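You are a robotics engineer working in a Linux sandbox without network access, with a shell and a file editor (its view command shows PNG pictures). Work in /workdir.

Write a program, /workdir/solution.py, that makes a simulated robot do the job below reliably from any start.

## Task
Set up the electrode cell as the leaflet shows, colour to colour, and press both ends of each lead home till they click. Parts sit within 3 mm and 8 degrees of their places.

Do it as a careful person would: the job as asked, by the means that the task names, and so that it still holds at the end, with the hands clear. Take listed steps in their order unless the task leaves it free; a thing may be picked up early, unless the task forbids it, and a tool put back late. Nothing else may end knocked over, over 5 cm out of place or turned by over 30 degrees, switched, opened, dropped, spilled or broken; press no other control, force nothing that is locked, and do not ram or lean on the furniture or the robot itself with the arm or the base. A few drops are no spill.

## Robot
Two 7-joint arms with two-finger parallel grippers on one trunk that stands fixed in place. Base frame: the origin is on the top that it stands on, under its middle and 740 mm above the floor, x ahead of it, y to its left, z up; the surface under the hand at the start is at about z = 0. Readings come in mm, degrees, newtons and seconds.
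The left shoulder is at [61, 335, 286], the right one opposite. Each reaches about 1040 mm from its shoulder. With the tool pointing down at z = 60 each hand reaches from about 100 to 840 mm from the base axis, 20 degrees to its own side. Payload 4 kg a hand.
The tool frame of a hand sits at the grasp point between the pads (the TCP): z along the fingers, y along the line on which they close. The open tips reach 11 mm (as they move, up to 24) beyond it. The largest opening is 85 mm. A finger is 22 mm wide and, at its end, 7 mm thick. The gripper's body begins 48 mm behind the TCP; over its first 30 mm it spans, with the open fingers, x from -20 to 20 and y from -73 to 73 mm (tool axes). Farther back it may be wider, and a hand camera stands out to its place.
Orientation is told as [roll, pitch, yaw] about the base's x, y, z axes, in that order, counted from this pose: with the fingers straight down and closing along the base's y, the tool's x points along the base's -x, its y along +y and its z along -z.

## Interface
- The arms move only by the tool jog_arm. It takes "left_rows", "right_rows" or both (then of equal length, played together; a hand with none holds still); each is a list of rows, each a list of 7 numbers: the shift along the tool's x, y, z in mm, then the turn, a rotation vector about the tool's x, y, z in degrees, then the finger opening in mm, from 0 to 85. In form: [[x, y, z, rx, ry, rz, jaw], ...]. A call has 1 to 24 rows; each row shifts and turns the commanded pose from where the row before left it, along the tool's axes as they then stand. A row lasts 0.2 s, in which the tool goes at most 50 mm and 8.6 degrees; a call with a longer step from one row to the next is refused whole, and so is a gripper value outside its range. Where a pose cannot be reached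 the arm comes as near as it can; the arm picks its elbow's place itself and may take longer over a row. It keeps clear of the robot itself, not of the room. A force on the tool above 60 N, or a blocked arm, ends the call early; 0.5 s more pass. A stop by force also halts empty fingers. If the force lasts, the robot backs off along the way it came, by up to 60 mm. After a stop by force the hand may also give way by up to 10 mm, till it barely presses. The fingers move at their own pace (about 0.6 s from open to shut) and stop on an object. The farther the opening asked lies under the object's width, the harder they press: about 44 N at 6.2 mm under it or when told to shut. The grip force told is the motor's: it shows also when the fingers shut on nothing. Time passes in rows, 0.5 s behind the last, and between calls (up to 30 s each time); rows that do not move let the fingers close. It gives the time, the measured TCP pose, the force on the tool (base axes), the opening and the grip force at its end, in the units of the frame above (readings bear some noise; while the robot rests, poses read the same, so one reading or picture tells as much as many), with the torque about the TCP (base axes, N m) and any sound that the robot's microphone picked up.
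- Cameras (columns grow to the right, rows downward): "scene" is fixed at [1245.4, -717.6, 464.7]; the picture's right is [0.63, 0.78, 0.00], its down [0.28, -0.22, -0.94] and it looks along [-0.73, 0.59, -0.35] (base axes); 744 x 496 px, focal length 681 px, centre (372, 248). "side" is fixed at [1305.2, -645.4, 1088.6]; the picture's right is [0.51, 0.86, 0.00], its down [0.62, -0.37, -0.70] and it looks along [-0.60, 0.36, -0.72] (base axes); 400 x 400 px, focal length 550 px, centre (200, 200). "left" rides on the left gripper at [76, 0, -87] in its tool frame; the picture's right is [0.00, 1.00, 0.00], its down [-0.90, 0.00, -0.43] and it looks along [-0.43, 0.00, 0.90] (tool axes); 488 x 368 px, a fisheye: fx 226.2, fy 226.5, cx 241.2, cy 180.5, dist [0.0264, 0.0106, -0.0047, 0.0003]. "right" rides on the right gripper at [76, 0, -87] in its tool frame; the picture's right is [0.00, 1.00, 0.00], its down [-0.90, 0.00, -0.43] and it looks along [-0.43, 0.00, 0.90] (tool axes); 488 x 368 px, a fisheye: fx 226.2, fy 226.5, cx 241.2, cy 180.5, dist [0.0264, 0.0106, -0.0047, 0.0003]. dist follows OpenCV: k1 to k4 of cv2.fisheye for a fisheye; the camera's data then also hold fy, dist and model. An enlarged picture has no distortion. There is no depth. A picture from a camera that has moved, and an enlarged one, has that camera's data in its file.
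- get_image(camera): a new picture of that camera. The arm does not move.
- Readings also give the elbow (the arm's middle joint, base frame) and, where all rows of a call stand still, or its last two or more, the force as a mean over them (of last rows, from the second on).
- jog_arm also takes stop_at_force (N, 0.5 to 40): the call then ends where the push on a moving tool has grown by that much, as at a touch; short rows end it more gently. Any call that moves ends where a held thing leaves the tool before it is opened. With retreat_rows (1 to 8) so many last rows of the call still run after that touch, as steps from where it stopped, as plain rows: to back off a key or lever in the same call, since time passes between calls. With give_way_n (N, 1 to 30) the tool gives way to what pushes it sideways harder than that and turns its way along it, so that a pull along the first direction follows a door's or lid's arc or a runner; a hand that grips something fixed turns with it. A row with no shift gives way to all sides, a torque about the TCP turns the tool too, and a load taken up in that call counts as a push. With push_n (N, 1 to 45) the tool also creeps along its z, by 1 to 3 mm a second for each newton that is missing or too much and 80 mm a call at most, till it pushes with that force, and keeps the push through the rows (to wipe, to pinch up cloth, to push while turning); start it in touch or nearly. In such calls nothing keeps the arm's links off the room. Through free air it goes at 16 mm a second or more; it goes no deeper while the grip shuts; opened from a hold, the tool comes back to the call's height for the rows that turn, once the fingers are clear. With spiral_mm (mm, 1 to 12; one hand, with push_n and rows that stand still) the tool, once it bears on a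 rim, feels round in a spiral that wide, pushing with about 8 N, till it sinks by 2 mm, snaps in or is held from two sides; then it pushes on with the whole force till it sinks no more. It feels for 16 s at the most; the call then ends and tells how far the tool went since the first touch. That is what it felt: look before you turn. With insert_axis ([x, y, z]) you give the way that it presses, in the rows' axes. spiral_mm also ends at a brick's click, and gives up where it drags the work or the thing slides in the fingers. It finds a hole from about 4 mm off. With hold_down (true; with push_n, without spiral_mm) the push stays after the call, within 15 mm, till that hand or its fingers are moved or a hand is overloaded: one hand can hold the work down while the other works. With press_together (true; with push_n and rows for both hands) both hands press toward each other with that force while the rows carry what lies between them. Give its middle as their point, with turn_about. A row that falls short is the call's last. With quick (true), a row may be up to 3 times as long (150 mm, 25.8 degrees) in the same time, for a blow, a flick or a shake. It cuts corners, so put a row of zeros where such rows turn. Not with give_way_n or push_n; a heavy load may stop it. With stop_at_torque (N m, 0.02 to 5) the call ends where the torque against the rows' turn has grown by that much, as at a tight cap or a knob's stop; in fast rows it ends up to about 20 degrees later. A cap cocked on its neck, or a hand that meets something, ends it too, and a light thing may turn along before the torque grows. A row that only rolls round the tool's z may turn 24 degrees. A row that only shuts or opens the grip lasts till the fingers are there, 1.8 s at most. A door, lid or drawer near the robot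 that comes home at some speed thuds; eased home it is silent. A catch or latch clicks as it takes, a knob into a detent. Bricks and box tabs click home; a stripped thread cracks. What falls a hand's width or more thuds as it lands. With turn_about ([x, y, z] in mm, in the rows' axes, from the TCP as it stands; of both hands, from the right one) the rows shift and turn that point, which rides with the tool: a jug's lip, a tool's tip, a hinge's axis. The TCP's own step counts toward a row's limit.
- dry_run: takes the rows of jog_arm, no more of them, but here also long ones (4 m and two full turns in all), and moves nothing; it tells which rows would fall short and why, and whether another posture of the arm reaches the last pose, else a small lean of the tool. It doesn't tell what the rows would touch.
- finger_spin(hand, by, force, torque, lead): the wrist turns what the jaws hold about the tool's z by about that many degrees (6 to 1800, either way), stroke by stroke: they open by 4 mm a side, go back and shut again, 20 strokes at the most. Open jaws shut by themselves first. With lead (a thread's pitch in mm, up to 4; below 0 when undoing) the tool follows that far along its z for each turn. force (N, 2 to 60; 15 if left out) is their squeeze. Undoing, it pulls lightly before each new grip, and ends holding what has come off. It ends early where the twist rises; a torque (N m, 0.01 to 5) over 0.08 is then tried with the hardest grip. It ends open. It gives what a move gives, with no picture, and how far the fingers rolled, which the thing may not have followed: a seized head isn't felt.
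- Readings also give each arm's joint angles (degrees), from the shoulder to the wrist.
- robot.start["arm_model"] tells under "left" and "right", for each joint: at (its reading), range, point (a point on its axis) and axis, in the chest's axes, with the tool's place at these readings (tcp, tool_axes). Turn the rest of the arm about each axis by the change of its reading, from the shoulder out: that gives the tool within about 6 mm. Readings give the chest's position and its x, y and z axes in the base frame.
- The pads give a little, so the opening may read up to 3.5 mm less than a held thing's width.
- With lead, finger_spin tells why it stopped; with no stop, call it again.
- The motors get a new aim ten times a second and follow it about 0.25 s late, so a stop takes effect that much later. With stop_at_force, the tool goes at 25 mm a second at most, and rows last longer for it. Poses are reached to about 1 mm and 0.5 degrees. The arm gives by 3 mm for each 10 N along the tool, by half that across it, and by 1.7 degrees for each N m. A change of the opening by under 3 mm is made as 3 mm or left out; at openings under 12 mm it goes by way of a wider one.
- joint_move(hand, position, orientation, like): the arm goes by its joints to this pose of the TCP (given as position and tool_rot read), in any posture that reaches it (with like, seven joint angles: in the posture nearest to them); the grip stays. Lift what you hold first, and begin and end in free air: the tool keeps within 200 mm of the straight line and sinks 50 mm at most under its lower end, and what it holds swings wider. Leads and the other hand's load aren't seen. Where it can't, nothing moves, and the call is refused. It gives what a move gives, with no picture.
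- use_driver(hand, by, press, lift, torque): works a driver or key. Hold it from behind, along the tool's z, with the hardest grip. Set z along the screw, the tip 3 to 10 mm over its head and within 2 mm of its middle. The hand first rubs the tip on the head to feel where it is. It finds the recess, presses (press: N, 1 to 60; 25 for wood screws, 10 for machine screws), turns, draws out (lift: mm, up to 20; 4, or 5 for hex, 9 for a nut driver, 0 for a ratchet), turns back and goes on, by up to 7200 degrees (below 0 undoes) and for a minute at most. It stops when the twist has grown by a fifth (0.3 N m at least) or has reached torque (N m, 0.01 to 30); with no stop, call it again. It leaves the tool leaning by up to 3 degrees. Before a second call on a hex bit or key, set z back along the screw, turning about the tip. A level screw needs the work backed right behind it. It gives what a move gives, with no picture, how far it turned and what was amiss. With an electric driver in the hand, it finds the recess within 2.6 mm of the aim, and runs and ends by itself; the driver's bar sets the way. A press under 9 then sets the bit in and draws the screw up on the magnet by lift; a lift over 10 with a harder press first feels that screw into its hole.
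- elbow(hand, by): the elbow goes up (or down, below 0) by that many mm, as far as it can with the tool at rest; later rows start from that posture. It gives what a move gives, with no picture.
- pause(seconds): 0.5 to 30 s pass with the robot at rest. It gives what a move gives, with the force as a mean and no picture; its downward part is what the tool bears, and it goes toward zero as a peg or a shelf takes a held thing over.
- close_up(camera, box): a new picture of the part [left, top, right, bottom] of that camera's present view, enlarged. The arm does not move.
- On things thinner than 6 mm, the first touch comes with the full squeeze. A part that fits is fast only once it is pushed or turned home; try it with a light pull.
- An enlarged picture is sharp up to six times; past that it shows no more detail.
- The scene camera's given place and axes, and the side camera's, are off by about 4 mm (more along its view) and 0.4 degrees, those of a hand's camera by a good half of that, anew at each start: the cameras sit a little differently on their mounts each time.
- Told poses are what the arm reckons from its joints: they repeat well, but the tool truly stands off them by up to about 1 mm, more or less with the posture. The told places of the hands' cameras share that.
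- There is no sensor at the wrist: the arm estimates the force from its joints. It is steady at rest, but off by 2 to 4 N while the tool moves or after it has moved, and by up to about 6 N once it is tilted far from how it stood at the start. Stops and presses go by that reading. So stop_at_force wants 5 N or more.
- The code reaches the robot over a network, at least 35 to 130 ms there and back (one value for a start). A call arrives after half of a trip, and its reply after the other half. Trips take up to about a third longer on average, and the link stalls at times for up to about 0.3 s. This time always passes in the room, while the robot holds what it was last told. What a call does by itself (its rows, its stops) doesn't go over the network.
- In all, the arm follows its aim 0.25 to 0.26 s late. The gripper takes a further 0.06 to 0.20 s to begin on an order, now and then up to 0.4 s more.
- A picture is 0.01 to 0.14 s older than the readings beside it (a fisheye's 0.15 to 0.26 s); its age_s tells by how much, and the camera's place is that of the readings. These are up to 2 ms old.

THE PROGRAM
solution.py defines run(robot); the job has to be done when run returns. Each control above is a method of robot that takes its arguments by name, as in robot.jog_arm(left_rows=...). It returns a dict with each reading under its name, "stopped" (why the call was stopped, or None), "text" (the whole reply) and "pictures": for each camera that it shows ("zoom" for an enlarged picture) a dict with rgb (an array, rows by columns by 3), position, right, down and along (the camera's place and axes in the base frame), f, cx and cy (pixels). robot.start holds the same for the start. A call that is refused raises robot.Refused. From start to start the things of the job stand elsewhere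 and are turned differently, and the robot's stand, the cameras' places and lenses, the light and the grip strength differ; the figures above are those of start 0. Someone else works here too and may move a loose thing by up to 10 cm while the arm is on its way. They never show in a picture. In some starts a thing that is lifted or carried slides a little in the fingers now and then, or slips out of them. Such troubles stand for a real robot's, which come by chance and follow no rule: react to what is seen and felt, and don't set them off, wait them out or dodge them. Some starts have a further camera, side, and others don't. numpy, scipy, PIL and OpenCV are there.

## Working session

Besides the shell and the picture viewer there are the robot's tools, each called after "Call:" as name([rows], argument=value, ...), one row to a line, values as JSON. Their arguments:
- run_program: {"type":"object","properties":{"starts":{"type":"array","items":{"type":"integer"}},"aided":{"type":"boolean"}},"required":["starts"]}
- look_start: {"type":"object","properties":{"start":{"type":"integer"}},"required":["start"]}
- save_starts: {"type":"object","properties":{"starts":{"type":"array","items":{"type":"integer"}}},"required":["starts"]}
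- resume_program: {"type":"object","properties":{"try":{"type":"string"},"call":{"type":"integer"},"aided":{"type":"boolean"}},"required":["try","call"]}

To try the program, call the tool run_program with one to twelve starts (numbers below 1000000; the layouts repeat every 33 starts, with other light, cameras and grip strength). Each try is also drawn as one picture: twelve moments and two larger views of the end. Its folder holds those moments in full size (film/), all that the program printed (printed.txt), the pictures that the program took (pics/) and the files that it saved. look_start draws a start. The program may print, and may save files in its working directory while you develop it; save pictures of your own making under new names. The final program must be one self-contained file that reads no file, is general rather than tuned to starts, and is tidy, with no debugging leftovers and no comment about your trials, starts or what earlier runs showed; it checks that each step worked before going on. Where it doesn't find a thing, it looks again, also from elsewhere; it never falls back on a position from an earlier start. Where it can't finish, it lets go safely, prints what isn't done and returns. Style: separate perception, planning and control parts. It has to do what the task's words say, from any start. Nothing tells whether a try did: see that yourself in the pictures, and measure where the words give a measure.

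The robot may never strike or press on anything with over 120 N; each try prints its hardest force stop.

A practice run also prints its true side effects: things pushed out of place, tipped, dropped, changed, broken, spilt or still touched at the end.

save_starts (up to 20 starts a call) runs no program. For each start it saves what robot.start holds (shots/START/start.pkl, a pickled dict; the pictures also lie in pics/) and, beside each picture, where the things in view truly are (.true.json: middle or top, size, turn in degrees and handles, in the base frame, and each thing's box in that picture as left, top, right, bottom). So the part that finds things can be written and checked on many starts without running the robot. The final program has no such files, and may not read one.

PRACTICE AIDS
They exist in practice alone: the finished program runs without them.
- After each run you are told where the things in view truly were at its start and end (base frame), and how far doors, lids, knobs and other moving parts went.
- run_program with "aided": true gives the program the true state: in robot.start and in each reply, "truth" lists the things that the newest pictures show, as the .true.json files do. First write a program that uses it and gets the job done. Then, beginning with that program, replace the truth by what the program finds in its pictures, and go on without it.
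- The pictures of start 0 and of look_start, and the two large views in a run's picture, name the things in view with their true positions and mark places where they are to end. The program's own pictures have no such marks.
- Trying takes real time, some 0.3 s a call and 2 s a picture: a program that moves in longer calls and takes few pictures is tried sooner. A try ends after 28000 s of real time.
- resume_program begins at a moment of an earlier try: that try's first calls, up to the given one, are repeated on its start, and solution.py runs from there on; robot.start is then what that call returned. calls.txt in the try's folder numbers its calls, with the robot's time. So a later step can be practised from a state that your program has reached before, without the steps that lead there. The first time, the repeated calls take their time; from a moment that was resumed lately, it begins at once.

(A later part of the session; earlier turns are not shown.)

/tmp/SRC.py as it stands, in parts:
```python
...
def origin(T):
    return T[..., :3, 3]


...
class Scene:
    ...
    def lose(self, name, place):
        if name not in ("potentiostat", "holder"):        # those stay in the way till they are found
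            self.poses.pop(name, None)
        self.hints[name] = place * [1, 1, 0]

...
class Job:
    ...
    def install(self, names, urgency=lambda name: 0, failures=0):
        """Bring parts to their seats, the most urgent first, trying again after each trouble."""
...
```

```bash
cd /workdir; cat > dev/x10.py <<'E'
def go(job):
    h=job.hand; S=job.scene; h.jaw=15.5
    S.lose('magnet',origin(h.pose)*[1,1,0])
    job.install(['magnet'],failures=1)
E
ls runs/032_start10/v | grep -n 'v009\|v010' | head; python3 dev/res.py 032_10 97 dev/x10.py 2>&1 | tail -1; cat src/g_observer.py
```

```text
46:v0092_inspect-magnet.pkl
47:v0096_refine-magnet.pkl
48:v0104_in_hand-magnet.pkl
IndexError: list index out of range


class Observer:
    """Takes a hand's camera where it is needed, and keeps the scene up to date."""

    TILES = ((520, 140), (180, 140), (860, 140), (700, -110))       # ahead, and toward the open side
    FINE = (3.0, 2.2, 1.6, 1.2, 1.0)
    IN_PADS = (1.5, 0.5, 0.7, 0.4, 2, 1)                            # how far a part may be from where it was gripped

    def __init__(self, hand, scene):
        self.hand, self.scene, self.scene_camera = hand, scene, SceneCamera(hand.link)
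        self.end_views = []

    def stand_over(self, target, distance, steepness, **wishes):
        hand, world = self.hand, self.scene.obstacles()
        for scale in (1.0, 1.35, 1.8):
            for tool, posture in plan_view(hand.arm, world, hand.joints, target, distance * scale, steepness, **wishes):
                if hand.travel(world, [tool], posture, self.scene.cruise()):
                    return
        raise Trouble("there is no place to look from")

    def look(self, target, radius, distance=200.0, steepness=(75, 90, 60, 45), **wishes):
        self.stand_over(target, distance, steepness, **wishes)
        return self.hand.picture(target, radius)

    def survey(self, steepness=(90, 75, 60)):
        """Pictures of the whole table."""
        views = []
        for x, y in self.TILES:
            target = np.array([x, y * self.scene.open_side, 0.0])
            self.stand_over(target, 520, steepness, spare=340)
            if not self.scene.poses and not views:
                self.hand.cast = self.hand.link.colour_cast(self.hand.name)
            views.append(self.hand.picture(target, 290))
        return views

    def calibrate(self):
        """Learn the camera's true place by rolling the hand over the ring."""
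        hand, world, series = self.hand, self.scene.obstacles(), []
        ring = self.scene.poses["potentiostat"] @ pose(RING + 11 * Z)
        model = [(corners - RING - 11 * Z, look) for corners, look in KINDS["potentiostat"].model[:2]]
        hand.grip(30)
        for height in (250, 95):
            tools = pose(origin(ring) + height * Z, DOWN @ turn(Z, np.arange(0, 360, 15)))
            postures, cost = hand.arm.best_postures(tools[:, None], world)
            cost += 3 * abs(postures[:, 6])
            if cost.min() < np.inf and hand.travel(world, [tools[cost.argmin()]], postures[cost.argmin()]):
                sightings = []
                for roll in (-110, 0, 110):
                    hand.go(tools[cost.argmin()] @ spin(Z, roll))
                    T, share = fit(model, [hand.picture(origin(ring), 50)], ring, (5, 5, 5, 0.3, 0.3, 0.01), (8, 6, 4, *self.FINE))
                    sightings += [(hand.pose, origin(T))] * int(share > 0.4)
                series.append(sightings)
        hand.correction = calibrate(series, ring[2, 3])

    def align_scene_camera(self):
        """Move the scene camera so that it sees the potentiostat where the hand's camera does."""
        camera, T = self.scene_camera, self.scene.poses["potentiostat"]
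        view = camera.picture(carry(T, [70, -30, 60]), 110)
        guesses = T @ pose(block([-8, 0, 8], [0], [-8, 0, 8]))
        found, share = best_fit(FRONT, [view], guesses, (6, 6, 6, 0.01, 0.01, 0.01), 10)
        if share > 0.25:
            camera.correction = pose(origin(T - found)) @ camera.correction

    def sketch(self, names, views, area=TABLE):
        """Note roughly where these things are."""
        for name in names:
            self.scene.poses.pop(name, None)
        for name in names:
            for T in self.candidates(name, views, area)[:1]:
                self.scene.note(name, T)

    def candidates(self, name, views, area=TABLE):
        """Where the views may show a thing, best first, but not where another is known to be."""
        rivals = [middle(other, T) for other, T in self.scene.poses.items()
                  if other != name and name != "holder"
                  and (other in self.scene.seated or "electrode" in other or other in ("potentiostat", "lid"))]
        found = [T for T, share in self.scene.search(name, views, area)
                 if share > 0.6 * KINDS[name].enough and all(norm(middle(name, T) - rival) > 14 for rival in rivals)]
        plugs = [self.scene.poses[other] for other in PLUGS if other in self.scene.poses and name in CONNECTORS]
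        return sorted(found, key=lambda T: any(gap(T, other)[0] < 18 for other in plugs))     # a plug passes for a connector

    def inspect(self, name, T, sides=1):
        """Look closely where a thing may be, from so many sides if it doesn't show. If it is there,
        measure its pose from two sides and note it."""
        kind, seen = self.scene.kinds[name], []
        distance, spare = max(200.0, 2.6 * kind.size), min(kind.size + 5, 60)
        for _ in range(sides + 1):
            target = middle(name, T)
            views = [self.look(target, kind.size + 25, distance, avoid=seen, spare=spare)]
            found, share = max([fit(kind.model, views, T, self.freedom(name, T), (5.0, 4.0, *self.FINE)),
                                *self.scene.search(name, views, around(target, kind.size + 30), 3)], key=lambda one: one[1])
            if share > 0.8 * kind.enough:
                T = found
                if norm(middle(name, T) - target) < 20:
                    break
            else:
                seen.append(views[0].eye - target)
                if len(seen) == sides:
                    return False
        views.append(self.look(middle(name, T), kind.size + 20, distance, (65, 80, 50), avoid=[views[0].eye - target], spare=spare))
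        T = fit(kind.model, views, T, self.freedom(name, T), (5.0, 4.0, *self.FINE))[0]
        share = np.mean([fit(kind.model, [view], T, (1, 1, 0.3, 0.2, 0.2, 0.5), self.FINE[1:])[1] for view in views])
        if share > kind.enough:
            self.scene.note(name, T)
        return share > kind.enough

    def look_round(self, place, count):
        """Wide views of a place from so many sides, as far as the hand gets there."""
        views, bulky = [], self.scene.solids(["potentiostat", "holder", "leaflet", "glass", "lid"])
        for steepness in ((75, 90, 60, 45), (60, 75, 45), (60, 75, 45))[-count:]:
            with suppress(Trouble):
                views.append(self.look(place, 110, 250, steepness, avoid=[view.eye - place for view in views], spare=30))
                views[-1].screen = bulky + placed(self.hand.pose, [FINGERS])
        return views

    def inspect_end(self, name, place):
        """Look round a place and note the cables there; and the end of a lead, if it is there."""
        scene = self.scene
        for _ in range(2):
            self.end_views = self.look_round(place, 3)
            if len(self.end_views) < 2:
                return False
            scene.cables = {colour: coloured_places(colour, self.end_views) for colour in LEADS}
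            if name not in scene.find_ends(colour_of(name), self.end_views):
                return False
            place, aimed_at = origin(scene.poses[name]), place
            if norm(place - aimed_at) < 45:
                break
        return True

    def inspect_cord(self, name):
        """Follow the cable from the end that was inspected last."""
        farther_on = self.scene.cord(name, self.end_views).places[20]
        return self.scene.cord(name, self.end_views + self.look_round(farther_on, 2))

    @staticmethod
    def freedom(name, T):
        """How far a rough pose may be off: what stands keeps its height and stays upright."""
        return (3, 3, 3, 8, 8, 8) if abs(T[2, 2]) < 0.99 else (3, 3, 0.7, 0.2, 0.2, 4)

    def clues(self, name):
        """Where a thing may be, and from how many sides to look there: where it was last seen, then
        round there, then all over the table."""
        scene = self.scene
        if name in scene.poses:
            last = scene.poses[name]
            yield last, 1
            scene.lose(name, origin(last))
        if name in scene.hints:
            place = scene.hints.pop(name)
            nearby = self.look(place, 190, 380, (90, 75, 60), spare=150)
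            yield from zip(self.candidates(name, [nearby], around(place, 220)), (2, 1, 1))
        for steepness in ((90, 75, 60), (60, 75, 45)):
            yield from zip(self.candidates(name, self.survey(steepness)), (3, 2, 1, 1))

    def locate(self, name):
        tried = []
        for T, sides in self.clues(name):
            with suppress(Trouble):
                if sort_of(name) not in TAILS:
                    if self.inspect(name, T, sides):
                        return
                elif sum(norm(origin(T) - place) < 30 for place in tried) < (1 if sides < 3 else 2):
                    tried.append(origin(T))
                    if self.inspect_end(name, origin(T)):
                        return
        raise Trouble(f"the {name} isn't found")

    def refine(self, name, target=None, radius=None):
        """Correct a thing's pose by a picture from where the hand is; tells whether it shows there."""
        kind, T = self.scene.kinds[name], self.scene.poses[name]
        view = self.hand.picture(middle(name, T) if target is None else target, radius or kind.size + 10)
        spread = (1.5, 1.5, 0.3, 0.3, 0.3, 2)
        T, share = fit(kind.model, [view], T, spread, self.FINE)
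        if share > 0.6 * kind.enough:
            self.scene.note(name, T)
        return share > 0.6 * kind.enough

    def find_sockets(self):
        """Correct the potentiostat's pose by a look at its front."""
        T, seen = self.scene.poses["potentiostat"], []
        target = carry(T, [SOCKETS["red"], -60, 48])
        for _ in range(3):
            view = self.look(target, 95, 250, (45, 60), avoid=seen, spare=60,
                             dislike=lambda ways: (angle(ways, Z - 1.5 * axis(T, 1)) / 25) ** 2)
            guesses = T @ pose(block([0], [-5, 5, 15], [0]))
            found, share = best_fit(FRONT, [view], guesses, (5, 5, 0.3, 0.05, 0.05, 3), 8)
            if share > 0.35:
                return self.scene.note("potentiostat", found)
            seen.append(view.eye - target)
        raise Trouble("the sockets aren't found")

    def look_into_glass(self):
        """Note where the glass in the ring is, and the magnet in it; tells which of them are there."""
        scene, seat = self.scene, self.scene.seat("glass")
        view = self.look(origin(seat), 48, 200, (90, 80), spare=80)
        glass, share = fit(GLASS_FLOOR, [view], seat, (1, 1, 1, 0.1, 0.1, 0.01), self.FINE)
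        if share < 0.3 or gap(glass, seat)[0] > 4:
            return []
        scene.note("glass", pose(origin(glass) * [1, 1, 0] + seat[2, 3] * Z, seat[:3, :3]))
        places = scene.seat("magnet") @ pose(block([-10, 0, 10], [-10, 0, 10], [0]))
        flat, on_rim = (rest.attitude for rest in KINDS["magnet"].rests)
        on_rim = (places[:, None] @ spin(Z, np.arange(0, 180, 45)) @ on_rim).reshape(-1, 4, 4)
        magnet, share = max((best_fit(MAGNET_IN_GLASS, [view], guesses, (5, 5, 0.1, 0.01, 0.01, 20), 7)
                             for guesses in (places @ flat, on_rim)), key=lambda found: found[1])
        if share < 0.42:
            return ["glass"]
        scene.note("magnet", magnet)
        return ["glass", "magnet"]

    def check(self, name):
        """Look, from several sides if need be, whether a part is in its seat, and note its pose if so."""
        if name in ("glass", "magnet"):
            return name in self.look_into_glass()
        kind, seat, sort, seen = KINDS[name], self.scene.seat(name), sort_of(name), []
        if sort == "connector" and name in self.scene.poses and is_upright(self.scene.poses[name]):
            seat = pose(origin(seat), frame(axis(seat, 2), axis(self.scene.poses[name], 0)))
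        target, model = middle(name, seat), kind.model[:2] if sort == "plug" else kind.model
        spread, leeway = ((3, 3, 1, 3, 3, 0.01), 8) if sort == "connector" else ((1.5, 1.5, 1.5, 2, 2, 2), 3.5)
        for _ in range(3):
            view = self.look(target, kind.size + 15, 200, (60, 75, 45), avoid=seen, spare=min(kind.size, 40))
            T, share = fit(model, [view], seat, spread, (5.0, 4.0, *self.FINE), seat[:3, :3])
            if share > 0.75 * kind.enough and gap(T, seat)[0] < leeway and gap(T, seat)[1] < 8:
                self.scene.note(name, T)
                return True
            seen.append(view.eye - target)
        return False

    def in_hand(self, name, held):
        """How a part lies in the tool frame, as it is seen between the fingers."""
        kind, tool = KINDS[name], self.hand.pose
        view = self.hand.picture(middle(name, tool @ held), kind.size + 15)
        if sort_of(name) == "electrode":
            self.refine("lid", origin(self.scene.seat(name)) - 14 * Z, 45)
        return invert(tool) @ fit(kind.model, [view], tool @ held, self.IN_PADS, self.FINE, tool[:3, :3])[0]

    def sight(self, name, held, helper):
        """How the end of a lead lies in the tool frame, going by where pictures from several sides show it against
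        its seat. The cable may have swung it in the fingers."""
        scene, sort, host, tool = self.scene, sort_of(name), SEATS[name][0], self.hand.pose
        target, part, host_pose = carry(scene.seat(name), (HANDLING[sort].mouth + 14) * Z), tool @ held, scene.poses[host]
        model, host_model = KINDS[name].model, [RINGS[colour_of(name)]] if sort == "plug" else KINDS[host].model
        marks = carry(part, model[0][0]), carry(host_pose, host_model[0][0])
        screen, views = placed(tool, finger_solids(self.hand.opening)) + scene.solids(scene.seated - {host}), []

        def take(view):
            """Use a view if it shows both, moved so that it shows the seat where that is believed to be."""
            view.screen = screen + placed(part, KINDS[name].solids)
            found, share = fit(host_model, [view], host_pose, (3, 3, 3, 0.01, 0.01, 0.01), (7.0, 5.0, 4.0, *self.FINE), count=80)
            view.screen = screen
            if share > 0.4 and view.shows(marks[0]).mean() > 0.3:
                view.move(origin(host_pose - found))
                views.append(view)

        def likeness(ways):
            """How nearly the least like view that there is runs along each of these ways."""
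            return np.min([abs(ways @ unit(view.eye - target)) for view in views] or [np.zeros(len(ways))], 0)

        def crossed():
            return bool(views) and likeness(unit([view.eye - target for view in views])).min() < 0.8

        def dislike(ways):
            eyes = target + 270 * ways[:, None]
            return 6 * likeness(ways) ** 2 + 8 * sum(Obstacles(screen).hides(m + 0 * eyes, eyes).mean(1) for m in marks)

        own_view = self.hand.picture(target, 45)
        take(own_view)
        take(self.scene_camera.picture(target, 45))
        seen = []
        while sort == "connector" and not crossed() and len(seen) < 3:
            view = helper.look(target, avoid=seen, dislike=dislike)
            if view is None:
                break
            seen.append(view.eye - target)
            take(view)
        if not crossed() and own_view not in views:
            views.append(own_view)
        if not crossed():
            part = shifted(part, views[0].eye - origin(tool @ self.hand.correction @ CAMERA)) if own_view is views[0] else part
            return invert(tool) @ fit(model, views, part, self.IN_PADS, self.FINE, tool[:3, :3])[0]
        T, share = fit(model, views, part, (2.5, 2, 2.5, 1, 6, 1), (4.0, *self.FINE), tool[:3, :3])
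        x, z, swing = grid([-4, 4], [-4, 4], [-36, -18, 0, 18, 36])
        pads = tool @ pose((tip_reach(self.hand.opening) - 5) * Z)
        guesses = pads @ pose(np.c_[x, 0 * x, z], turn(Y, swing)) @ invert(pads) @ part
        other, other_share = best_fit(model, views, guesses, (3, 2, 3, 1, 10, 1), 4, tool[:3, :3])
        return invert(tool) @ (other if other_share > share + 0.12 else T)
```

```bash
cd /workdir; cat src/c_things.py src/f_hand.py
```

```text
# ---- The things of the job. Each has a frame whose z points up as it stands, or back as it goes in ----

LEADS = ("blue", "green", "red")
CONNECTORS, PLUGS = ([f"{colour} {end}" for colour in LEADS] for end in ("connector", "plug"))
HOLES = {"yellow": (-13.4, 13.4), "blue": (13.4, 13.4), "red": (13.4, -13.4), "green": (-13.4, -13.4)}
SOCKETS = {"green": 28.0, "red": 70.0, "blue": 112.0}
RACK = {"red": -60.0, "yellow": -20.0, "green": 20.0, "blue": 60.0}
RING = np.array([-75.0, 0, 35])         # the middle of the ring's floor on the potentiostat
TAILS = {"connector": [17.0, 0, 4.7], "plug": [0.0, 0, 23]}           # where the cable leaves each end of a lead
CABLE = 340.0                           # how far apart those ends may be taken
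TABLE = ((-60.0, 1100.0), (-420.0, 420.0))

# Where each part belongs, in the order of the leaflet: on which thing, and how in that thing's frame.
SEATS = {
    "glass": ("potentiostat", pose(RING)),
    "magnet": ("glass", pose([0, 0, 4])),
    "lid": ("potentiostat", pose(RING + 52 * Z)),
    **{f"{colour} electrode": ("lid", pose([x, y, 36])) for colour, (x, y) in HOLES.items()},
    **{f"{colour} connector": (f"{colour} electrode", pose([0, 0, 24.5])) for colour in LEADS},
    **{f"{colour} plug": ("potentiostat", pose([SOCKETS[colour], -74.3, 48], turn(X, 90))) for colour in LEADS},
}


class Rest(NamedTuple):
    """One way in which a thing may rest, and the round mark by which it is spotted then."""
    attitude: np.ndarray                # its pose, with the mark straight above the origin
    height: float                       # of the mark
    look: str
    radius: float
    inner: float = 0.0                  # of a mark that is a ring
    turns: int = 1                      # how many headings to try
    reach: float = 6.0
    spread: tuple = (4, 4, 1, 0.3, 0.3, 15)


class Kind(NamedTuple):
    model: list
    solids: list                        # its body first
    rests: list
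    size: float                         # radius of a ball that holds it
    enough: float = 0.42                # the share of its outline that shows it beyond doubt


def lying(colour, radius):
    return Rest(pose(radius * Z, turn(Y, 90)), radius, colour, 8, turns=8, spread=(5, 5, 2, 8, 8, 25))


def electrode(colour):
    radius, look, top = (2.6, "light", 26) if colour == "yellow" else (1.7, "yellow", 24)
    return Kind([(rod(-14 * Z, 14 * Z, 5.9), colour), (rod(14 * Z, top * Z, radius), look)],
                [post(-14 * Z, 14 * Z, 6), post(-58 * Z, -14 * Z, 3), post(14 * Z, top * Z, radius)],
                [Rest(pose(68 * Z), 72, colour, 7, spread=(4, 4, 1.5, 1, 1, 0.01)), lying(colour, 6)], 30)


def holder(colours):
    """The holder with these electrodes in it."""
    heads = [(rod([RACK[c], 0, 54], [RACK[c], 0, 82], 5.9), c) for c in colours]
    return Kind([(block([-82, 82], [-20.5, 20.5], [54]), "light"), *heads],
                [box([-83, 83], [-22, 22], [0, 55]), box([-89, 89], [-36, 36], [0, 10])],
                [Rest(pose(-RACK[c] * X), 72, c, 7, 0, 30, 10, (5, 5, 1, 0.1, 0.1, 8)) for c in colours[:2]], 100, 0.3)


def connector(colour):
    return Kind([(rod(-10.5 * Z, 10.5 * Z, 7.5), colour)],
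                [post(-10.5 * Z, 10.5 * Z, 7.5), post([7, 0, 4.7], [17, 0, 4.7], 2.4)],
                [lying(colour, 7.5), Rest(pose(10.5 * Z), 12, colour, 8, spread=(4, 4, 2, 5, 5, 0.01))], 20)


def plug(colour):
    return Kind([(rod(-14 * Z, 14 * Z, 6), colour), (rod(14 * Z, 23 * Z, 3.6, 2.3), colour),
                 (rod(-27.5 * Z, -14 * Z, 1.7), "light")],
                [post(-14 * Z, 14 * Z, 6), post(-28 * Z, -14 * Z, 1.8), post(14 * Z, 24 * Z, 3)], [lying(colour, 6)], 30)


KINDS = {
    "potentiostat": Kind(
        [(rod(RING, RING + 11 * Z, 34.3), "dark"), (disc(RING + 11 * Z, 28.5), "pale"),
         (block([-139.4, 30], [-59.7, 59.7], [35]), "light"), (block([0, 139.4], [-59.7, 59.7], [83.5]), "light")],
        [box([-140, 140], [-60, 60], [0, 35]), box([0, 140], [-60.5, 60], [0, 84]), post(RING, RING + 11 * Z, 34.5),
         post([-75, 45, 35], [-75, 45, 111], 4)],
        [Rest(pose([75, 0, 0]), 46, "dark", 34.3, 28.5, 24, 20, (6, 6, 0.3, 0.05, 0.05, 10))], 160),
    "leaflet": Kind(
        [(np.array([[x, y, z] for x in (-210, 210) for y, z in ((-96, 2), (56, 263))], float), "light")],
        [(pose([0, -20, 132], turn(X, -30.2)), np.array([214, 8, 156]), False), box([-214, 214], [-50, 100], [0, 70]),
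         box([-214, 214], [10, 100], [0, 180])],
        [], 260),
    "holder": holder(list(HOLES)),
    "glass": Kind(
        [(disc(60 * Z, 28), "pale"), (disc(60 * Z, 25), "dim")], [post(0 * Z, 60 * Z, 28)],
        [Rest(pose(), 60, "pale", 28.3, 24.7, reach=4, spread=(4, 4, 1, 0.3, 0.3, 0.01))], 45),
    "magnet": Kind(
        [(np.r_[rod(1 * Z, 10 * Z, 9.5), rod(0 * Z, 11 * Z, 8.4)], "light")], [post(0 * Z, 11 * Z, 9.5)],
        [Rest(pose(), 8, "light", 10, spread=(4, 4, 1, 0.3, 0.3, 0.01)),
         Rest(pose([-5.5, 0, 9.5], turn(Y, 90)), 12, "light", 9, turns=7, spread=(4, 4, 1, 0.3, 0.3, 20))], 15, 0.6),
    "lid": Kind(
        [(rod(8 * Z, 22 * Z, 30), "light"), *((block([4.7 * s, 9.4 * s], [28, 52.7], [14, 22]), "light") for s in (-1, 1)),
         *((disc([x, y, 22], 9), colour) for colour, (x, y) in HOLES.items())],
        [post(0 * Z, 22 * Z, 30), box([-10, 10], [25, 53], [13, 22])],
        [Rest(pose(), 20, "light", 30, turns=12, reach=8)], 55),
    **{f"{colour} electrode": electrode(colour) for colour in HOLES},
    **{f"{colour} connector": connector(colour) for colour in LEADS},
    **{f"{colour} plug": plug(colour) for colour in LEADS},
}
RINGS = {colour: (disc([x, -60.5, 48], 11.2, Y), colour) for colour, x in SOCKETS.items()}
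FRONT = [*RINGS.values(), KINDS["potentiostat"].model[-1]]
GLASS_FLOOR = [(disc(4 * Z, 25), "dim")]
MAGNET_IN_GLASS = [(KINDS["magnet"].model[0][0], "pale")]


def find_tail(body, colour, views):
    """Turn a connector's body so that its tail is where the views show one. Also tells how much
    better that is than a tail at the other end."""
    flip, roll = grid([0, 180], np.arange(0, 360, 6))
    poses = body @ spin(X, flip) @ spin(Z, roll)
    along, around = grid(np.arange(-9.0, 2), np.arange(0, 360, 45))
    tail = carry(poses, TAILS["connector"] + along[:, None] * X + 1.2 * heading(around)[:, [2, 0, 1]])
    score = 0
    for view in views:
        free = np.ones(view.size[::-1], np.uint8)
        cv2.fillConvexPoly(free, cv2.convexHull(np.int32(view.project(carry(body, rod(-11 * Z, 11 * Z, 8))))), 0)
        x, y = np.moveaxis(np.clip(view.project(tail), 0, view.size - 1).astype(int), -1, 0)
        score = score + (free[y, x] * (2 * view.sample(LOOKS[colour][0], tail) - 1)).mean(1) / len(views)
    best = score.argmax()
    return poses[best], score[best] - 1.3 * max(score[flip != flip[best]].max(), 0)


def find_leaflet(views, open_side):
    """The leaflet is too large for one view: try it everywhere along the wall, against all of them."""
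    x, y, yaw = grid(np.arange(150, 960, 24), np.arange(60, 380, 20), np.arange(-42, 43, 7))
    guesses = pose(np.c_[x, -open_side * y, 0 * x], turn(Z, yaw + 90 + 90 * open_side))
    model = KINDS["leaflet"].model
    places, outward, _ = outline(model, np.array([0, -500, 420]), 32)
    score = 0
    for view in views:
        inside, outside = (carry(guesses, places + side * outward) for side in (-18, 18))
        step = np.log((view.sample(0, inside) + 15) / (view.sample(0, outside) + 15))
        score = score + (np.tanh(2 * step) * view.shows(inside) * view.shows(outside)).sum(1)
    return best_fit(model, views, guesses[np.argsort(score)[-3:]], (15, 15, 1, 0.1, 0.1, 5), 25)


def sort_of(name):
    return name.split()[-1]


def colour_of(name):
    return name.split()[0]


def ends_of(colour):
    return [f"{colour} plug", f"{colour} connector"]


def middle(name, T):
    return carry(T, KINDS[name].model[0][0].mean(0))


def is_upright(T):
    return abs(T[2, 2]) > 0.7


def around(place, reach):
    return [(place[i] - reach, place[i] + reach) for i in (0, 1)]


class Scene:
    """Where the things are believed to be."""

    def __init__(self, open_side):
        self.open_side, self.kinds, self.poses = open_side, dict(KINDS), {}
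        self.seated, self.racked = set(), list(HOLES)
        self.hints = {}                 # where to look first for things whose pose isn't known
        self.doubtful = set()           # ends of leads that are too covered to tell how they lie
        self.cables = {}                # by colour, places on the leads round the end that was inspected last
        self.other_arm = []
        self.misses = []                # tool poses from which taking a part went wrong
        self.fixed = [post([60, y, 0], [60, y, 335], 52) for y in (-330, 330)]          # the robot's own columns
        self.fixed += [post(0 * Z, 150 * Z, 75), post(0 * Z, 1000 * Z, 30), box([-430, -230], [-999, 999], [0, 1500]),
                       box([-999, 2000], sorted([-420 * open_side, -620 * open_side]), [0, 1500])]      # and the walls

    def solids(self, names):
        return [solid for name in names if name in self.poses for solid in placed(self.poses[name], KINDS[name].solids)]

    def obstacles(self, without=(), floor=0.0, other_arm=True):
        unknown = [] if "leaflet" in self.poses else [box([150, 1150], [-600, 600], [0, 270])]
        things = self.solids(name for name in self.poses
                             if name not in without and (name in self.seated or sort_of(name) not in TAILS))
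        return Obstacles(self.fixed + self.other_arm * other_arm + unknown + things, floor)

    def tethered(self, name, hang=0.0, without=()):
        """The obstacles for a hand that holds a part, or holds its cable so far from it."""
        world = self.obstacles(without)
        for other in self.seated.intersection(ends_of(colour_of(name))) if sort_of(name) in TAILS else []:
            world.leash = origin(self.poses[other]), CABLE - hang
        return world

    def cruise(self):
        """The height above which no cable hangs."""
        return 175.0 if any(sort_of(name) == "connector" for name in self.seated) else 0.0

    def ground(self, name):
        """The height of what a thing stands on."""
        line = self.poses[name][:3, 3] * [1, 1, 0] + np.arange(0.5, self.poses[name][2, 3] + 2)[:, None] * Z
        return float((Obstacles(self.solids(["potentiostat", "holder"])).distance(line) < 0).sum())

    def note(self, name, T):
        """Put a thing down as being at this pose; what it carries goes along."""
        for part in self.seated:
            if SEATS[part][0] == name:
                self.note(part, T @ invert(self.poses[name]) @ self.poses[part])
        self.poses[name] = T
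        if name == "holder":
            self.poses.update({f"{colour} electrode": T @ pose([RACK[colour], 0, 68]) for colour in self.racked})

    def lose(self, name, place):
        if name not in ("potentiostat", "holder"):        # those stay in the way till they are found
            self.poses.pop(name, None)
        self.hints[name] = place * [1, 1, 0]

    def unrack(self, name):
        self.racked = [colour for colour in self.racked if f"{colour} electrode" != name]
        self.kinds["holder"] = holder(self.racked)

    def seat(self, name):
        host, seat = SEATS[name]
        return self.poses[host] @ seat

    def strands(self, name):
        """Places that may get in the way as this part is taken: on its own lead, and on the others."""
        if sort_of(name) not in TAILS:
            return np.zeros((2, 0, 4))
        own = self.cables[colour_of(name)]
        own = own[Obstacles(self.solids([name]), -np.inf).distance(own[:, :3]) > 7]
        others = [self.cables[colour] for colour in LEADS if colour != colour_of(name)]
        return own[own[:, 3] <= 3.6], np.concatenate([own[own[:, 3] > 3.6], *others])

    def cord(self, name, views):
        """How the cable runs from an end of a lead."""
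        tails = self.poses[name][None]
        if sort_of(name) == "connector" and name in self.doubtful:
            flip, roll = grid([0, 180], np.arange(0, 360, 15))
            tails = tails @ spin(X, flip) @ spin(Z, roll)
        return trace_cable(colour_of(name), views, Obstacles(self.solids(["potentiostat", name])),
                           carry(tails, TAILS[sort_of(name)]), axis(tails, 2 if sort_of(name) == "plug" else 0))

    def find_ends(self, colour, views):
        """Note the loose ends of a lead that are among the places on it; gives their names."""
        loose, found = [name for name in ends_of(colour) if name not in self.seated], {}
        seats = Obstacles([solid for name in (*ends_of(colour), f"{colour} electrode")
                           for solid in placed(self.seat(name), KINDS[name].solids)], -np.inf)
        thick = self.cables[colour]
        thick = thick[(thick[:, 3] > 3.6) & (seats.distance(thick[:, :3]) > 6)]
        attitudes = frame(np.r_[heading(*grid(np.arange(0, 360, 45), [0, -40, 40])), [Z, -Z]], [0.3, 0.5, 0.1])
        for _ in range(3):
            if len(thick):
                near = norm(thick[:, :3] - thick[thick[:, 3].argmax(), :3]) < 25
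                guesses, thick = pose(thick[near, :3].mean(0), attitudes), thick[~near]
                fits = {name: best_fit(KINDS[name].model, views, guesses, (4, 4, 4, 20, 20, 20), 6) for name in loose}
                name = max(loose, key=lambda name: fits[name][1])
                if fits[name][1] > found.get(name, 0.3):
                    self.poses[name], found[name] = fits[name]
        for name, share in found.items():
            margin = np.inf
            if sort_of(name) == "connector":
                self.poses[name], margin = find_tail(self.poses[name], colour, views)
            (self.doubtful.add if margin < 0.08 or share < KINDS[name].enough else self.doubtful.discard)(name)
        return list(found)

    def search(self, name, views, area=TABLE, most=4):
        """Where in the views a thing may be, as (pose, share of its outline seen), best first."""
        kind, found = self.kinds[name], []
        others = [other for other in self.poses if other != name]
        screens = Obstacles(self.fixed + self.solids(other for other in others if other in self.seated
                                                     or other == "leaflet" or "electrode" in other and name != "holder"))
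        supports = Obstacles(self.solids(other for other in others if other in ("potentiostat", "holder")))
        for rest in kind.rests:
            marks = [(*spot, view) for view in views for spot in spots(view, rest.look, rest.height, rest.radius, rest.inner, area)]
            tried = 0
            for _, place, view in sorted(marks, key=lambda mark: -mark[0]):
                ray = np.linspace(place, view.eye, 200)
                if tried == most or screens.distance(ray[6:], 5).min() < 2:
                    continue
                inside = np.flatnonzero(supports.distance(ray - rest.height * Z + Z, 5) < 0) if rest.height < 30 else []
                if len(inside) and supports.distance(ray, 5).min() < 0:         # it lies on top of something
                    place = ray[inside[-1]]
                guesses = pose(place - rest.height * Z, turn(Z, np.arange(rest.turns) * 360 / rest.turns)) @ rest.attitude
                found.append(best_fit(kind.model, [view], guesses, rest.spread, rest.reach))
                tried += 1
        found.sort(key=lambda one: -one[1])
        return [(T, share) for i, (T, share) in enumerate(found)
                if all(norm(origin(T) - origin(better)) > 12 for better, _ in found[:i])]


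# ======================================================================================
# Control
# ======================================================================================

class Link:
    """The robot, with its newest reply and readings, and a count of the clicks that it heard."""

    def __init__(self, robot):
        self.robot, self.reply, self.readings, self.clicks = robot, robot.start, dict(robot.start), 0

    def call(self, control, **arguments):
        try:
            self.reply = getattr(self.robot, control)(**arguments)
        except self.robot.Refused as refusal:
            raise Trouble(f"{control} was refused: {refusal}") from None
        self.readings.update(self.reply)
        self.clicks += bool(re.search(r"heard:.*(snap|click)", self.reply["text"]))
        return self.reply

    def colour_cast(self, camera):
        return colour_cast(self.call("get_image", camera=camera)["pictures"][camera]["rgb"])

    def close_up(self, camera, place, radius):
        """An enlarged picture of a ball round a place, which is given in the camera's frame."""
        lens = self.robot.start["pictures"][camera]
        half, size = lens["f"] * np.arctan(radius / norm(place)), np.array(lens["rgb"].shape[1::-1])
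        spot = np.clip(project(place, *optics(lens)), min(half, 60), size - min(half, 60))
        corners = np.r_[np.maximum(spot - half, 0), np.minimum(spot + half, size)]
        return self.call("close_up", camera=camera, box=[int(round(c)) for c in corners])["pictures"]["zoom"]


class SceneCamera:
    """The fixed camera, which sees from the side what a hand's camera sees from above."""

    def __init__(self, link):
        self.link, self.told = link, camera_pose(link.robot.start["pictures"]["scene"])
        self.correction, self.cast = np.eye(4), link.colour_cast("scene")

    def picture(self, target, radius):
        picture = self.link.close_up("scene", carry(invert(self.correction @ self.told), target), radius)
        return View(picture, self.correction, self.cast)


class Hand:
    """One arm with its gripper and camera."""

    def __init__(self, link, name):
        start = link.robot.start
        self.link, self.name = link, name
        self.arm = Arm(start["arm_model"][name], pose(start["chest position"], np.array(start["chest axes"]).T))
        self.correction = np.eye(4)     # from the camera's told place to its true one
        self.cast = np.ones(3)
        self.aim = self.pose            # the commanded pose
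        self.jaw = min(self.opening, 85.0)
        self.load = None                # spheres round what is held

    def reading(self, what):
        return self.link.readings[f"{self.name}_{what}"]

    @property
    def pose(self):
        R = Rotation.from_euler("xyz", self.reading("tool_rot"), degrees=True).as_matrix()
        return pose(self.reading("position"), R @ DOWN)

    @property
    def joints(self):
        return np.radians(self.reading("joint angles"))

    @property
    def opening(self):
        return self.reading("opening")

    @property
    def force(self):
        return np.array(self.reading("force"))

    def spheres(self):
        return hand_spheres(self.opening, self.load)

    def solids(self):
        """This arm as an obstacle for the other."""
        tool, points, _ = self.arm.forward(self.joints)
        limbs = [post(a - 50 * unit(b - a), b + 50 * unit(b - a), 60) for a, b in (points[[1, 3]], points[[3, 5]])]
        return limbs + placed(tool, [post(-360 * Z, -100 * Z, 60), box([-62, 106], [-28, 28], [-140, -75]),
                                     box([-22, 22], [-76, 76], [-110, 25])])

    def jog(self, rows, **options):
        rows = [[float(v) for v in row] + [float(self.jaw)] for row in rows]
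        return self.link.call("jog_arm", **{f"{self.name}_rows": rows}, **options)

    def follow(self, path, **options):
        """Go through these poses; tells whether the arm got to the last one."""
        for first in range(0, len(path), 24):
            poses = np.array([self.aim, *path[first:first + 24]])
            steps = invert(poses[:-1]) @ poses[1:]
            reply = self.jog(np.c_[origin(steps), rotvec(steps[:, :3, :3])], **options)
            if reply["stopped"] or "out of reach" in reply["text"]:
                self.aim = self.pose
                if "on the row's line" in reply["text"]:
                    line = np.concatenate([straight(a, b, 0.2) for a, b in zip(poses, poses[1:])])
                    nearest, way = line[norm(origin(line - self.pose)).argmin()], unit(origin(poses[-1] - poses[0]))
                    self.aim = shifted(nearest, way * (origin(self.pose - nearest) @ way))
                return False
            self.aim = poses[-1]
        return True

    def go(self, goal, step=45.0, **options):
        return self.follow(straight(self.aim, goal, step), **options)

    def feel(self, goal, step=2.5, force=6.0):
        """Go slowly till the tool touches something; tells whether it got there untouched."""
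        return self.go(goal, step, stop_at_force=force)

    def line_up(self, goal, way, distances):
        """Come along a line to these distances before a goal. The arm lags behind its aim, steadily
        while it keeps its way: gives the aim that takes the tool to the goal."""
        aim = goal
        for distance in distances:
            if not self.feel(shifted(aim, -distance * way), 5):
                raise Trouble("something is in the hand's way")
            aim = self.aim @ invert(self.pose) @ goal
        return aim

    def seek(self, way):
        """Feel round, pressing lightly, for the hole whose rim the load bears on."""
        self.jog(np.zeros((2, 6)), push_n=8, spiral_mm=4, insert_axis=(way @ self.pose[:3, :3]).tolist())
        self.aim = self.pose

    def press(self, goal, way, idle, limit, step=2.0):
        """Push on step by step till it clicks, or the force has grown from the idle one by the limit,
        or the tool is at the goal. Tells whether the limit was reached."""
        clicks = self.link.clicks
        for _ in range(40):
            push = (idle - self.force) @ way
            if self.link.clicks > clicks or push > limit or origin(self.pose - goal) @ way > 0:
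                break
            sideways = self.force - idle + way * push
            self.go(shifted(self.aim, step * way + unit(sideways) * np.clip(norm(sideways) / 8 - 0.4, 0, 0.8)))
        return push > limit

    def hold_down(self, force):
        self.jog(np.zeros((2, 6)), push_n=force, hold_down=True)
        self.aim = self.pose

    def ease(self, way):
        """Take back the part of the aim that only presses along this way."""
        self.go(shifted(self.aim, way * min(origin(self.pose - self.aim) @ way, 0)))

    def rest(self, seconds=0.5):
        self.link.call("pause", seconds=seconds)

    def grip(self, jaw):
        self.jaw = float(np.clip(jaw, 0, 85))
        self.jog([np.zeros(6)])

    def joint_move(self, goal, posture):
        angles = Rotation.from_matrix(goal[:3, :3] @ DOWN).as_euler("xyz", degrees=True)
        reply = self.link.call("joint_move", hand=self.name, position=origin(goal).tolist(),
                               orientation=angles.tolist(), like=np.degrees(posture).tolist())
        arrived = not reply["stopped"] and max(gap(self.pose, goal)) < 6
        self.aim = goal if arrived else self.pose
        return arrived

    def travel(self, world, stations, posture, cruise=0.0):
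        """Go clear of everything to the first of the stations; tells whether there was a way."""
        if max(gap(self.aim, self.pose)) > 2.5:
            self.aim = self.pose
        for _ in range(3):
            start = self.aim
            for legs in plan_route(self.arm, world, self.spheres(), start, self.joints, stations, posture, cruise):
                try:
                    if all(self.follow(T) if like is None else self.joint_move(T, like) for T, like in legs):
                        return True
                except Trouble:
                    pass
                if self.link.reply["stopped"]:
                    raise Trouble("the arm was stopped on its way")
                if gap(start, self.aim)[0] > 0:
                    break
            else:
                if not self.get_free(world):
                    break
        return False

    def get_free(self, world):
        """Leave a tight place, or a strained posture; tells whether the hand went anywhere."""
        if world.room(self.aim, self.spheres()) < 12:
            return self.feel(shifted(self.aim, 60 * Z), 5, 10)
        escape = plan_escape(self.arm, world, self.spheres(), self.joints)
        with suppress(Trouble):
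            return escape is not None and self.joint_move(*escape)
        return False

    def view(self, picture):
        return View(picture, self.pose @ self.correction @ invert(self.pose), self.cast)

    def picture(self, target, radius):
        """An enlarged picture of a ball round the target."""
        self.rest()
        return self.view(self.link.close_up(self.name, carry(invert(self.pose @ CAMERA), target), radius))
```

```bash
cd /workdir; python3 dev/res.py 032_10 96 dev/x10.py 2>&1 | tail -1; python3 -c "import ast;ast.parse(open('solution.py').read())"
```

```text
(no output)
```

Call:
resume_program(try="039_start10", call=104, aided=true)

```text
start 10: the program ran to its end; ended at 258 s after 82 calls; force stops 0; side effects: none; picture: runs/040_start10/film.png
truly, at the start (base frame, mm): glass cell middle [726.0, -291.0, 30.0], turned 32.0 degrees; stirring magnet middle [506.0, 52.0, 6.0], turned -16.0 degrees; cell lid middle [262.0, -329.0, 11.0], turned -12.0 degrees; green electrode middle [385.0, -198.0, 51.0], turned -25.0 degrees; red electrode middle [312.0, -164.0, 51.0], turned -25.0 degrees; blue electrode middle [421.0, -214.0, 51.0], turned -25.0 degrees; yellow gas tube middle [348.0, -181.0, 52.0], turned -25.0 degrees; green connector middle [877.0, -317.0, 8.0], turned 167.0 degrees; green plug middle [1005.0, -247.0, 6.0], turned -108.0 degrees; red connector middle [489.0, 98.0, 7.0], turned -67.0 degrees; red plug middle [803.0, -22.0, 6.0], turned 110.0 degrees; blue connector middle [845.0, -43.0, 8.0], turned 78.0 degrees; blue plug middle [943.0, 3.0, 6.0], turned 80.0 degrees; electrode holder middle [367.0, -189.0, 27.0], turned -25.0 degrees; potentiostat middle [630.0, -118.0, 56.0],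 turned 0.0 degrees
truly, at the end (base frame, mm): glass cell middle [555.0, -117.0, 65.0], turned 72.0 degrees; stirring magnet middle [555.0, -118.0, 45.0], turned 5.0 degrees; cell lid middle [262.0, -329.0, 11.0], turned -12.0 degrees; green electrode middle [385.0, -198.0, 51.0], turned -25.0 degrees; red electrode middle [312.0, -164.0, 51.0], turned -25.0 degrees; blue electrode middle [421.0, -214.0, 51.0], turned -25.0 degrees; yellow gas tube middle [348.0, -181.0, 52.0], turned -25.0 degrees; green connector middle [878.0, -318.0, 8.0], turned 174.0 degrees; green plug middle [1005.0, -247.0, 6.0], turned -108.0 degrees; red connector middle [489.0, 98.0, 7.0], turned -67.0 degrees; red plug middle [803.0, -22.0, 6.0], turned 117.0 degrees; blue connector middle [845.0, -43.0, 8.0], turned 78.0 degrees; blue plug middle [943.0, 3.0, 6.0], turned 80.0 degrees; potentiostat middle [630.0, -118.0, 56.0], turned 0.0 degrees; electrode holder middle [367.0, -189.0, 27.0], turned -25.0 degrees; red lead middle [666.0, 36.0, 2.0]
```

```bash
cd /workdir; W=190 dev/hi.sh 040 10 'check|plan_nudge|attempt|EXC|inspect|press|take|drag|survey'; cat dev/hi.sh
```

```text
 #101 check magnet = False 
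 #110 inspect magnet = False 
 #113 inspect magnet = False 
 #125 survey  = [4] 
 #131 inspect magnet = True [ 929.1 -284.1   -0.3]z[0.0, 0.0, 1.0]y0.5  true#131 [929, -285, 6] y4 t0 
  #140 take magnet  
 #154 inspect magnet = True [ 741.7 -331.2   -0.3]z[0.0, 0.0, 1.0]y-0.1 d[ 1.   0.4 -0.3] true#154 [741, -332, 6] y0 t0 
 #163 take magnet  
 #178 check magnet = True [ 554.9 -117.4   38.6]z[-0.0, -0.0, 1.0]y-0.6 d[ -0.2  -0.3 -14.6] true#178 [555, -118, 45] y5 t0 
#178 attempt magnet  cpu5
#!/bin/bash
# hi.sh run-number start [grep pattern]
r=$(ls -d /workdir/runs/*$1_start$2); grep '^>' $r/log.txt | grep -E "${3:-.}" | cut -c2-${W:-210}
```

```bash
cd /workdir; cat dev/x8.py; python3 dev/res.py 032_16 111 dev/x8.py 2>&1 | tail -1
```

```text
def go(job):
    job.hand.jaw=16; job.worker.held=None
    job.install(['magnet'],failures=1)
```

Call:
resume_program(try="032_start16", call=108, aided=true)

```text
start 16: the program ran to its end; ended at 336 s after 132 calls; force stops 0; side effects: none; picture: runs/041_start16/film.png
truly, at the start (base frame, mm): glass cell middle [276.0, -17.0, 30.0], turned 99.0 degrees; stirring magnet middle [428.0, 7.0, 6.0], turned 158.0 degrees; cell lid middle [478.0, -283.0, 11.0], turned 48.0 degrees; green electrode middle [267.0, -226.0, 51.0], turned 9.0 degrees; red electrode middle [188.0, -239.0, 51.0], turned 9.0 degrees; blue electrode middle [306.0, -219.0, 51.0], turned 9.0 degrees; yellow gas tube middle [227.0, -232.0, 52.0], turned 9.0 degrees; green connector middle [622.0, -16.0, 8.0], turned 152.0 degrees; green plug middle [714.0, -290.0, 6.0], turned -109.0 degrees; red connector middle [587.0, -324.0, 7.0], turned -156.0 degrees; red plug middle [811.0, -239.0, 6.0], turned 118.0 degrees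; blue connector middle [481.0, 6.0, 8.0], turned 51.0 degrees; blue plug middle [733.0, -84.0, 6.0], turned 82.0 degrees; potentiostat middle [530.0, -118.0, 56.0], turned 0.0 degrees; leaflet middle [480.0, 166.0, 133.0], turned -7.0 degrees; blue lead middle [648.0, -50.0, 5.0]
truly, at the end (base frame, mm): glass cell middle [456.0, -118.0, 65.0], turned 105.0 degrees; stirring magnet middle [454.0, -119.0, 45.0], turned -79.0 degrees; cell lid middle [478.0, -283.0, 11.0], turned 48.0 degrees; green electrode middle [267.0, -226.0, 51.0], turned 9.0 degrees; red electrode middle [188.0, -239.0, 51.0], turned 9.0 degrees; blue electrode middle [306.0, -219.0, 51.0], turned 9.0 degrees; yellow gas tube middle [227.0, -232.0, 52.0], turned 9.0 degrees; green connector middle [622.0, -16.0, 8.0], turned 152.0 degrees; green plug middle [714.0, -290.0, 6.0], turned -109.0 degrees; red connector middle [587.0, -324.0, 7.0], turned -156.0 degrees; red plug middle [811.0, -239.0, 6.0], turned 118.0 degrees; blue connector middle [481.0, 6.0, 8.0], turned 51.0 degrees; blue plug middle [733.0, -84.0, 6.0], turned 82.0 degrees; potentiostat middle [530.0, -118.0, 56.0], turned 0.0 degrees; electrode holder middle [247.0, -229.0, 27.0], turned 9.0 degrees; blue lead middle [648.0, -50.0, 5.0]
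```

```bash
cd /workdir; W=190 dev/hi.sh 041 16 'check|plan_nudge|attempt|EXC|inspect|press|take|drag|survey'
```

```text
 #116 check magnet = True [ 444.1 -105.9   39. ]z[-0.0, -0.0, 1.0]y2.6  true#116 [445, -107, 48] y174 t39 
 #116 plan_nudge  = 40.00 [431.2 -92.8  71.6]z[0.04, -0.04, -1.0]y45.0 [434.5 -96.   71.6]z[0.04, -0.04, -1.0]y45.0  
     press [ 1.3 -0.1  0. ] 3.1:4 2.6:6
 #128 drag   
 #131 check magnet = True [ 443.4 -106.1   39. ]z[-0.0, -0.0, 1.0]y-2.9 d[-0.7 -0.3  0. ] true#131 [444, -107, 48] y178 t44 
 #131 plan_nudge  = 40.00 [430.8 -93.1  71.6]z[0.04, -0.04, -1.0]y45.0 [434.2 -96.2  71.6]z[0.04, -0.04, -1.0]y45.0  
     press [ 1.6 -0.6  0. ] 2.0:5
 #141 drag   
 #144 check magnet = True [ 443.3 -106.    39. ]z[-0.0, -0.0, 1.0]y-2.1 d[-0.1  0.2  0. ] true#144 [443, -107, 49] y179 t47 
 #144 plan_nudge  = 40.00 [430.9 -93.   71.6]z[0.04, -0.04, -1.0]y45.0 [434.3 -96.2  71.6]z[0.04, -0.04, -1.0]y45.0  
     press [ 1.7 -0.1  0. ] 2.7:3 2.2:4 1.6:5
 #157 drag   
 #160 check magnet = True [ 442.4 -106.    39. ]z[-0.0, -0.0, 1.0]y-2.8 d[-0.9  0.   0. ] true#160 [443, -107, 49] y-177 t53 
 #160 plan_nudge  = 40.00 [430.5 -93.1  71.6]z[0.04, -0.04, -1.0]y45.0 [434.1 -96.4  71.6]z[0.04, -0.04, -1.0]y45.0  
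     press [ 1.9 -0.6  0. ] 1.5:3 0.9:3 0.1:4 -0.2:4
 #173 drag   
 #176 check magnet = True [ 444.6 -106.8   48.5]z[-0.72, 0.69, -0.0]y17.6 d[ 2.3 -0.8  9.5] true#176 [441, -105, 48] y-133 t90 
 #176 plan_nudge  = 40.00 [426.6 -89.   79.6]z[0.04, -0.04, -1.0]y45.0 [436.7 -98.7  79.6]z[0.04, -0.04, -1.0]y45.0  
     press [1.  0.1 0. ] 1.7:6
 #188 drag   
 #191 check magnet = True [ 446.3 -110.7   39. ]z[-0.0, -0.0, 1.0]y0.6 d[ 1.6 -4.  -9.5] true#191 [447, -111, 45] y-79 t180 
 #191 plan_nudge  = 40.00 [ 427.4 -100.7   69.7]z[0.12, -0.07, -0.99]y60.0 [ 433.1 -104.9   69.7]z[0.12, -0.07, -0.99]y60.0  
     press [1.  0.3 0. ] 1.7:4 1.6:6
 #203 drag   
 #206 check magnet = True [ 446.9 -114.4   39. ]z[-0.0, -0.0, 1.0]y-0.3 d[ 0.6 -3.7 -0. ] true#206 [447, -115, 45] y-79 t180 
 #206 plan_nudge  = 40.00 [ 425.  -109.2   69.7]z[0.13, -0.04, -0.99]y75.0 [ 430.7 -111.4   69.7]z[0.13, -0.04, -0.99]y75.0  
     press [0.4 0.3 0. ] 2.1:-0 1.8:3 1.7:3 1.6:5 1.3:7
 #222 drag   
 #225 check magnet = True [ 447.  -118.9   39. ]z[-0.0, -0.0, 1.0]y0.7 d[ 0.1 -4.5 -0. ] true#225 [447, -120, 45] y-79 t180 
 #225 plan_nudge  = 40.00 [ 424.  -125.4   69.7]z[0.13, 0.04, -0.99]y105.0 [ 432.  -124.1   69.7]z[0.13, 0.04, -0.99]y105.0  
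     press [-0.1  0.2  0. ] 2.1:2 1.9:4 1.6:6
 #237 drag   
 #240 check magnet = True [ 454.8 -118.3   39. ]z[-0.0, -0.0, 1.0]y0.2 d[7.9 0.6 0. ] true#240 [454, -119, 45] y-79 t180 
#240 attempt magnet TROUBLE the magnet doesn't get to the middle of the glass true#240 [454, -119, 45] y-79 t180
 #243 check magnet = True [ 454.8 -118.3   39. ]z[-0.0, -0.0, 1.0]y0.1 d[-0. -0.  0.] true#243 [454, -119, 45] y-79 t180 
#243 attempt magnet  
```

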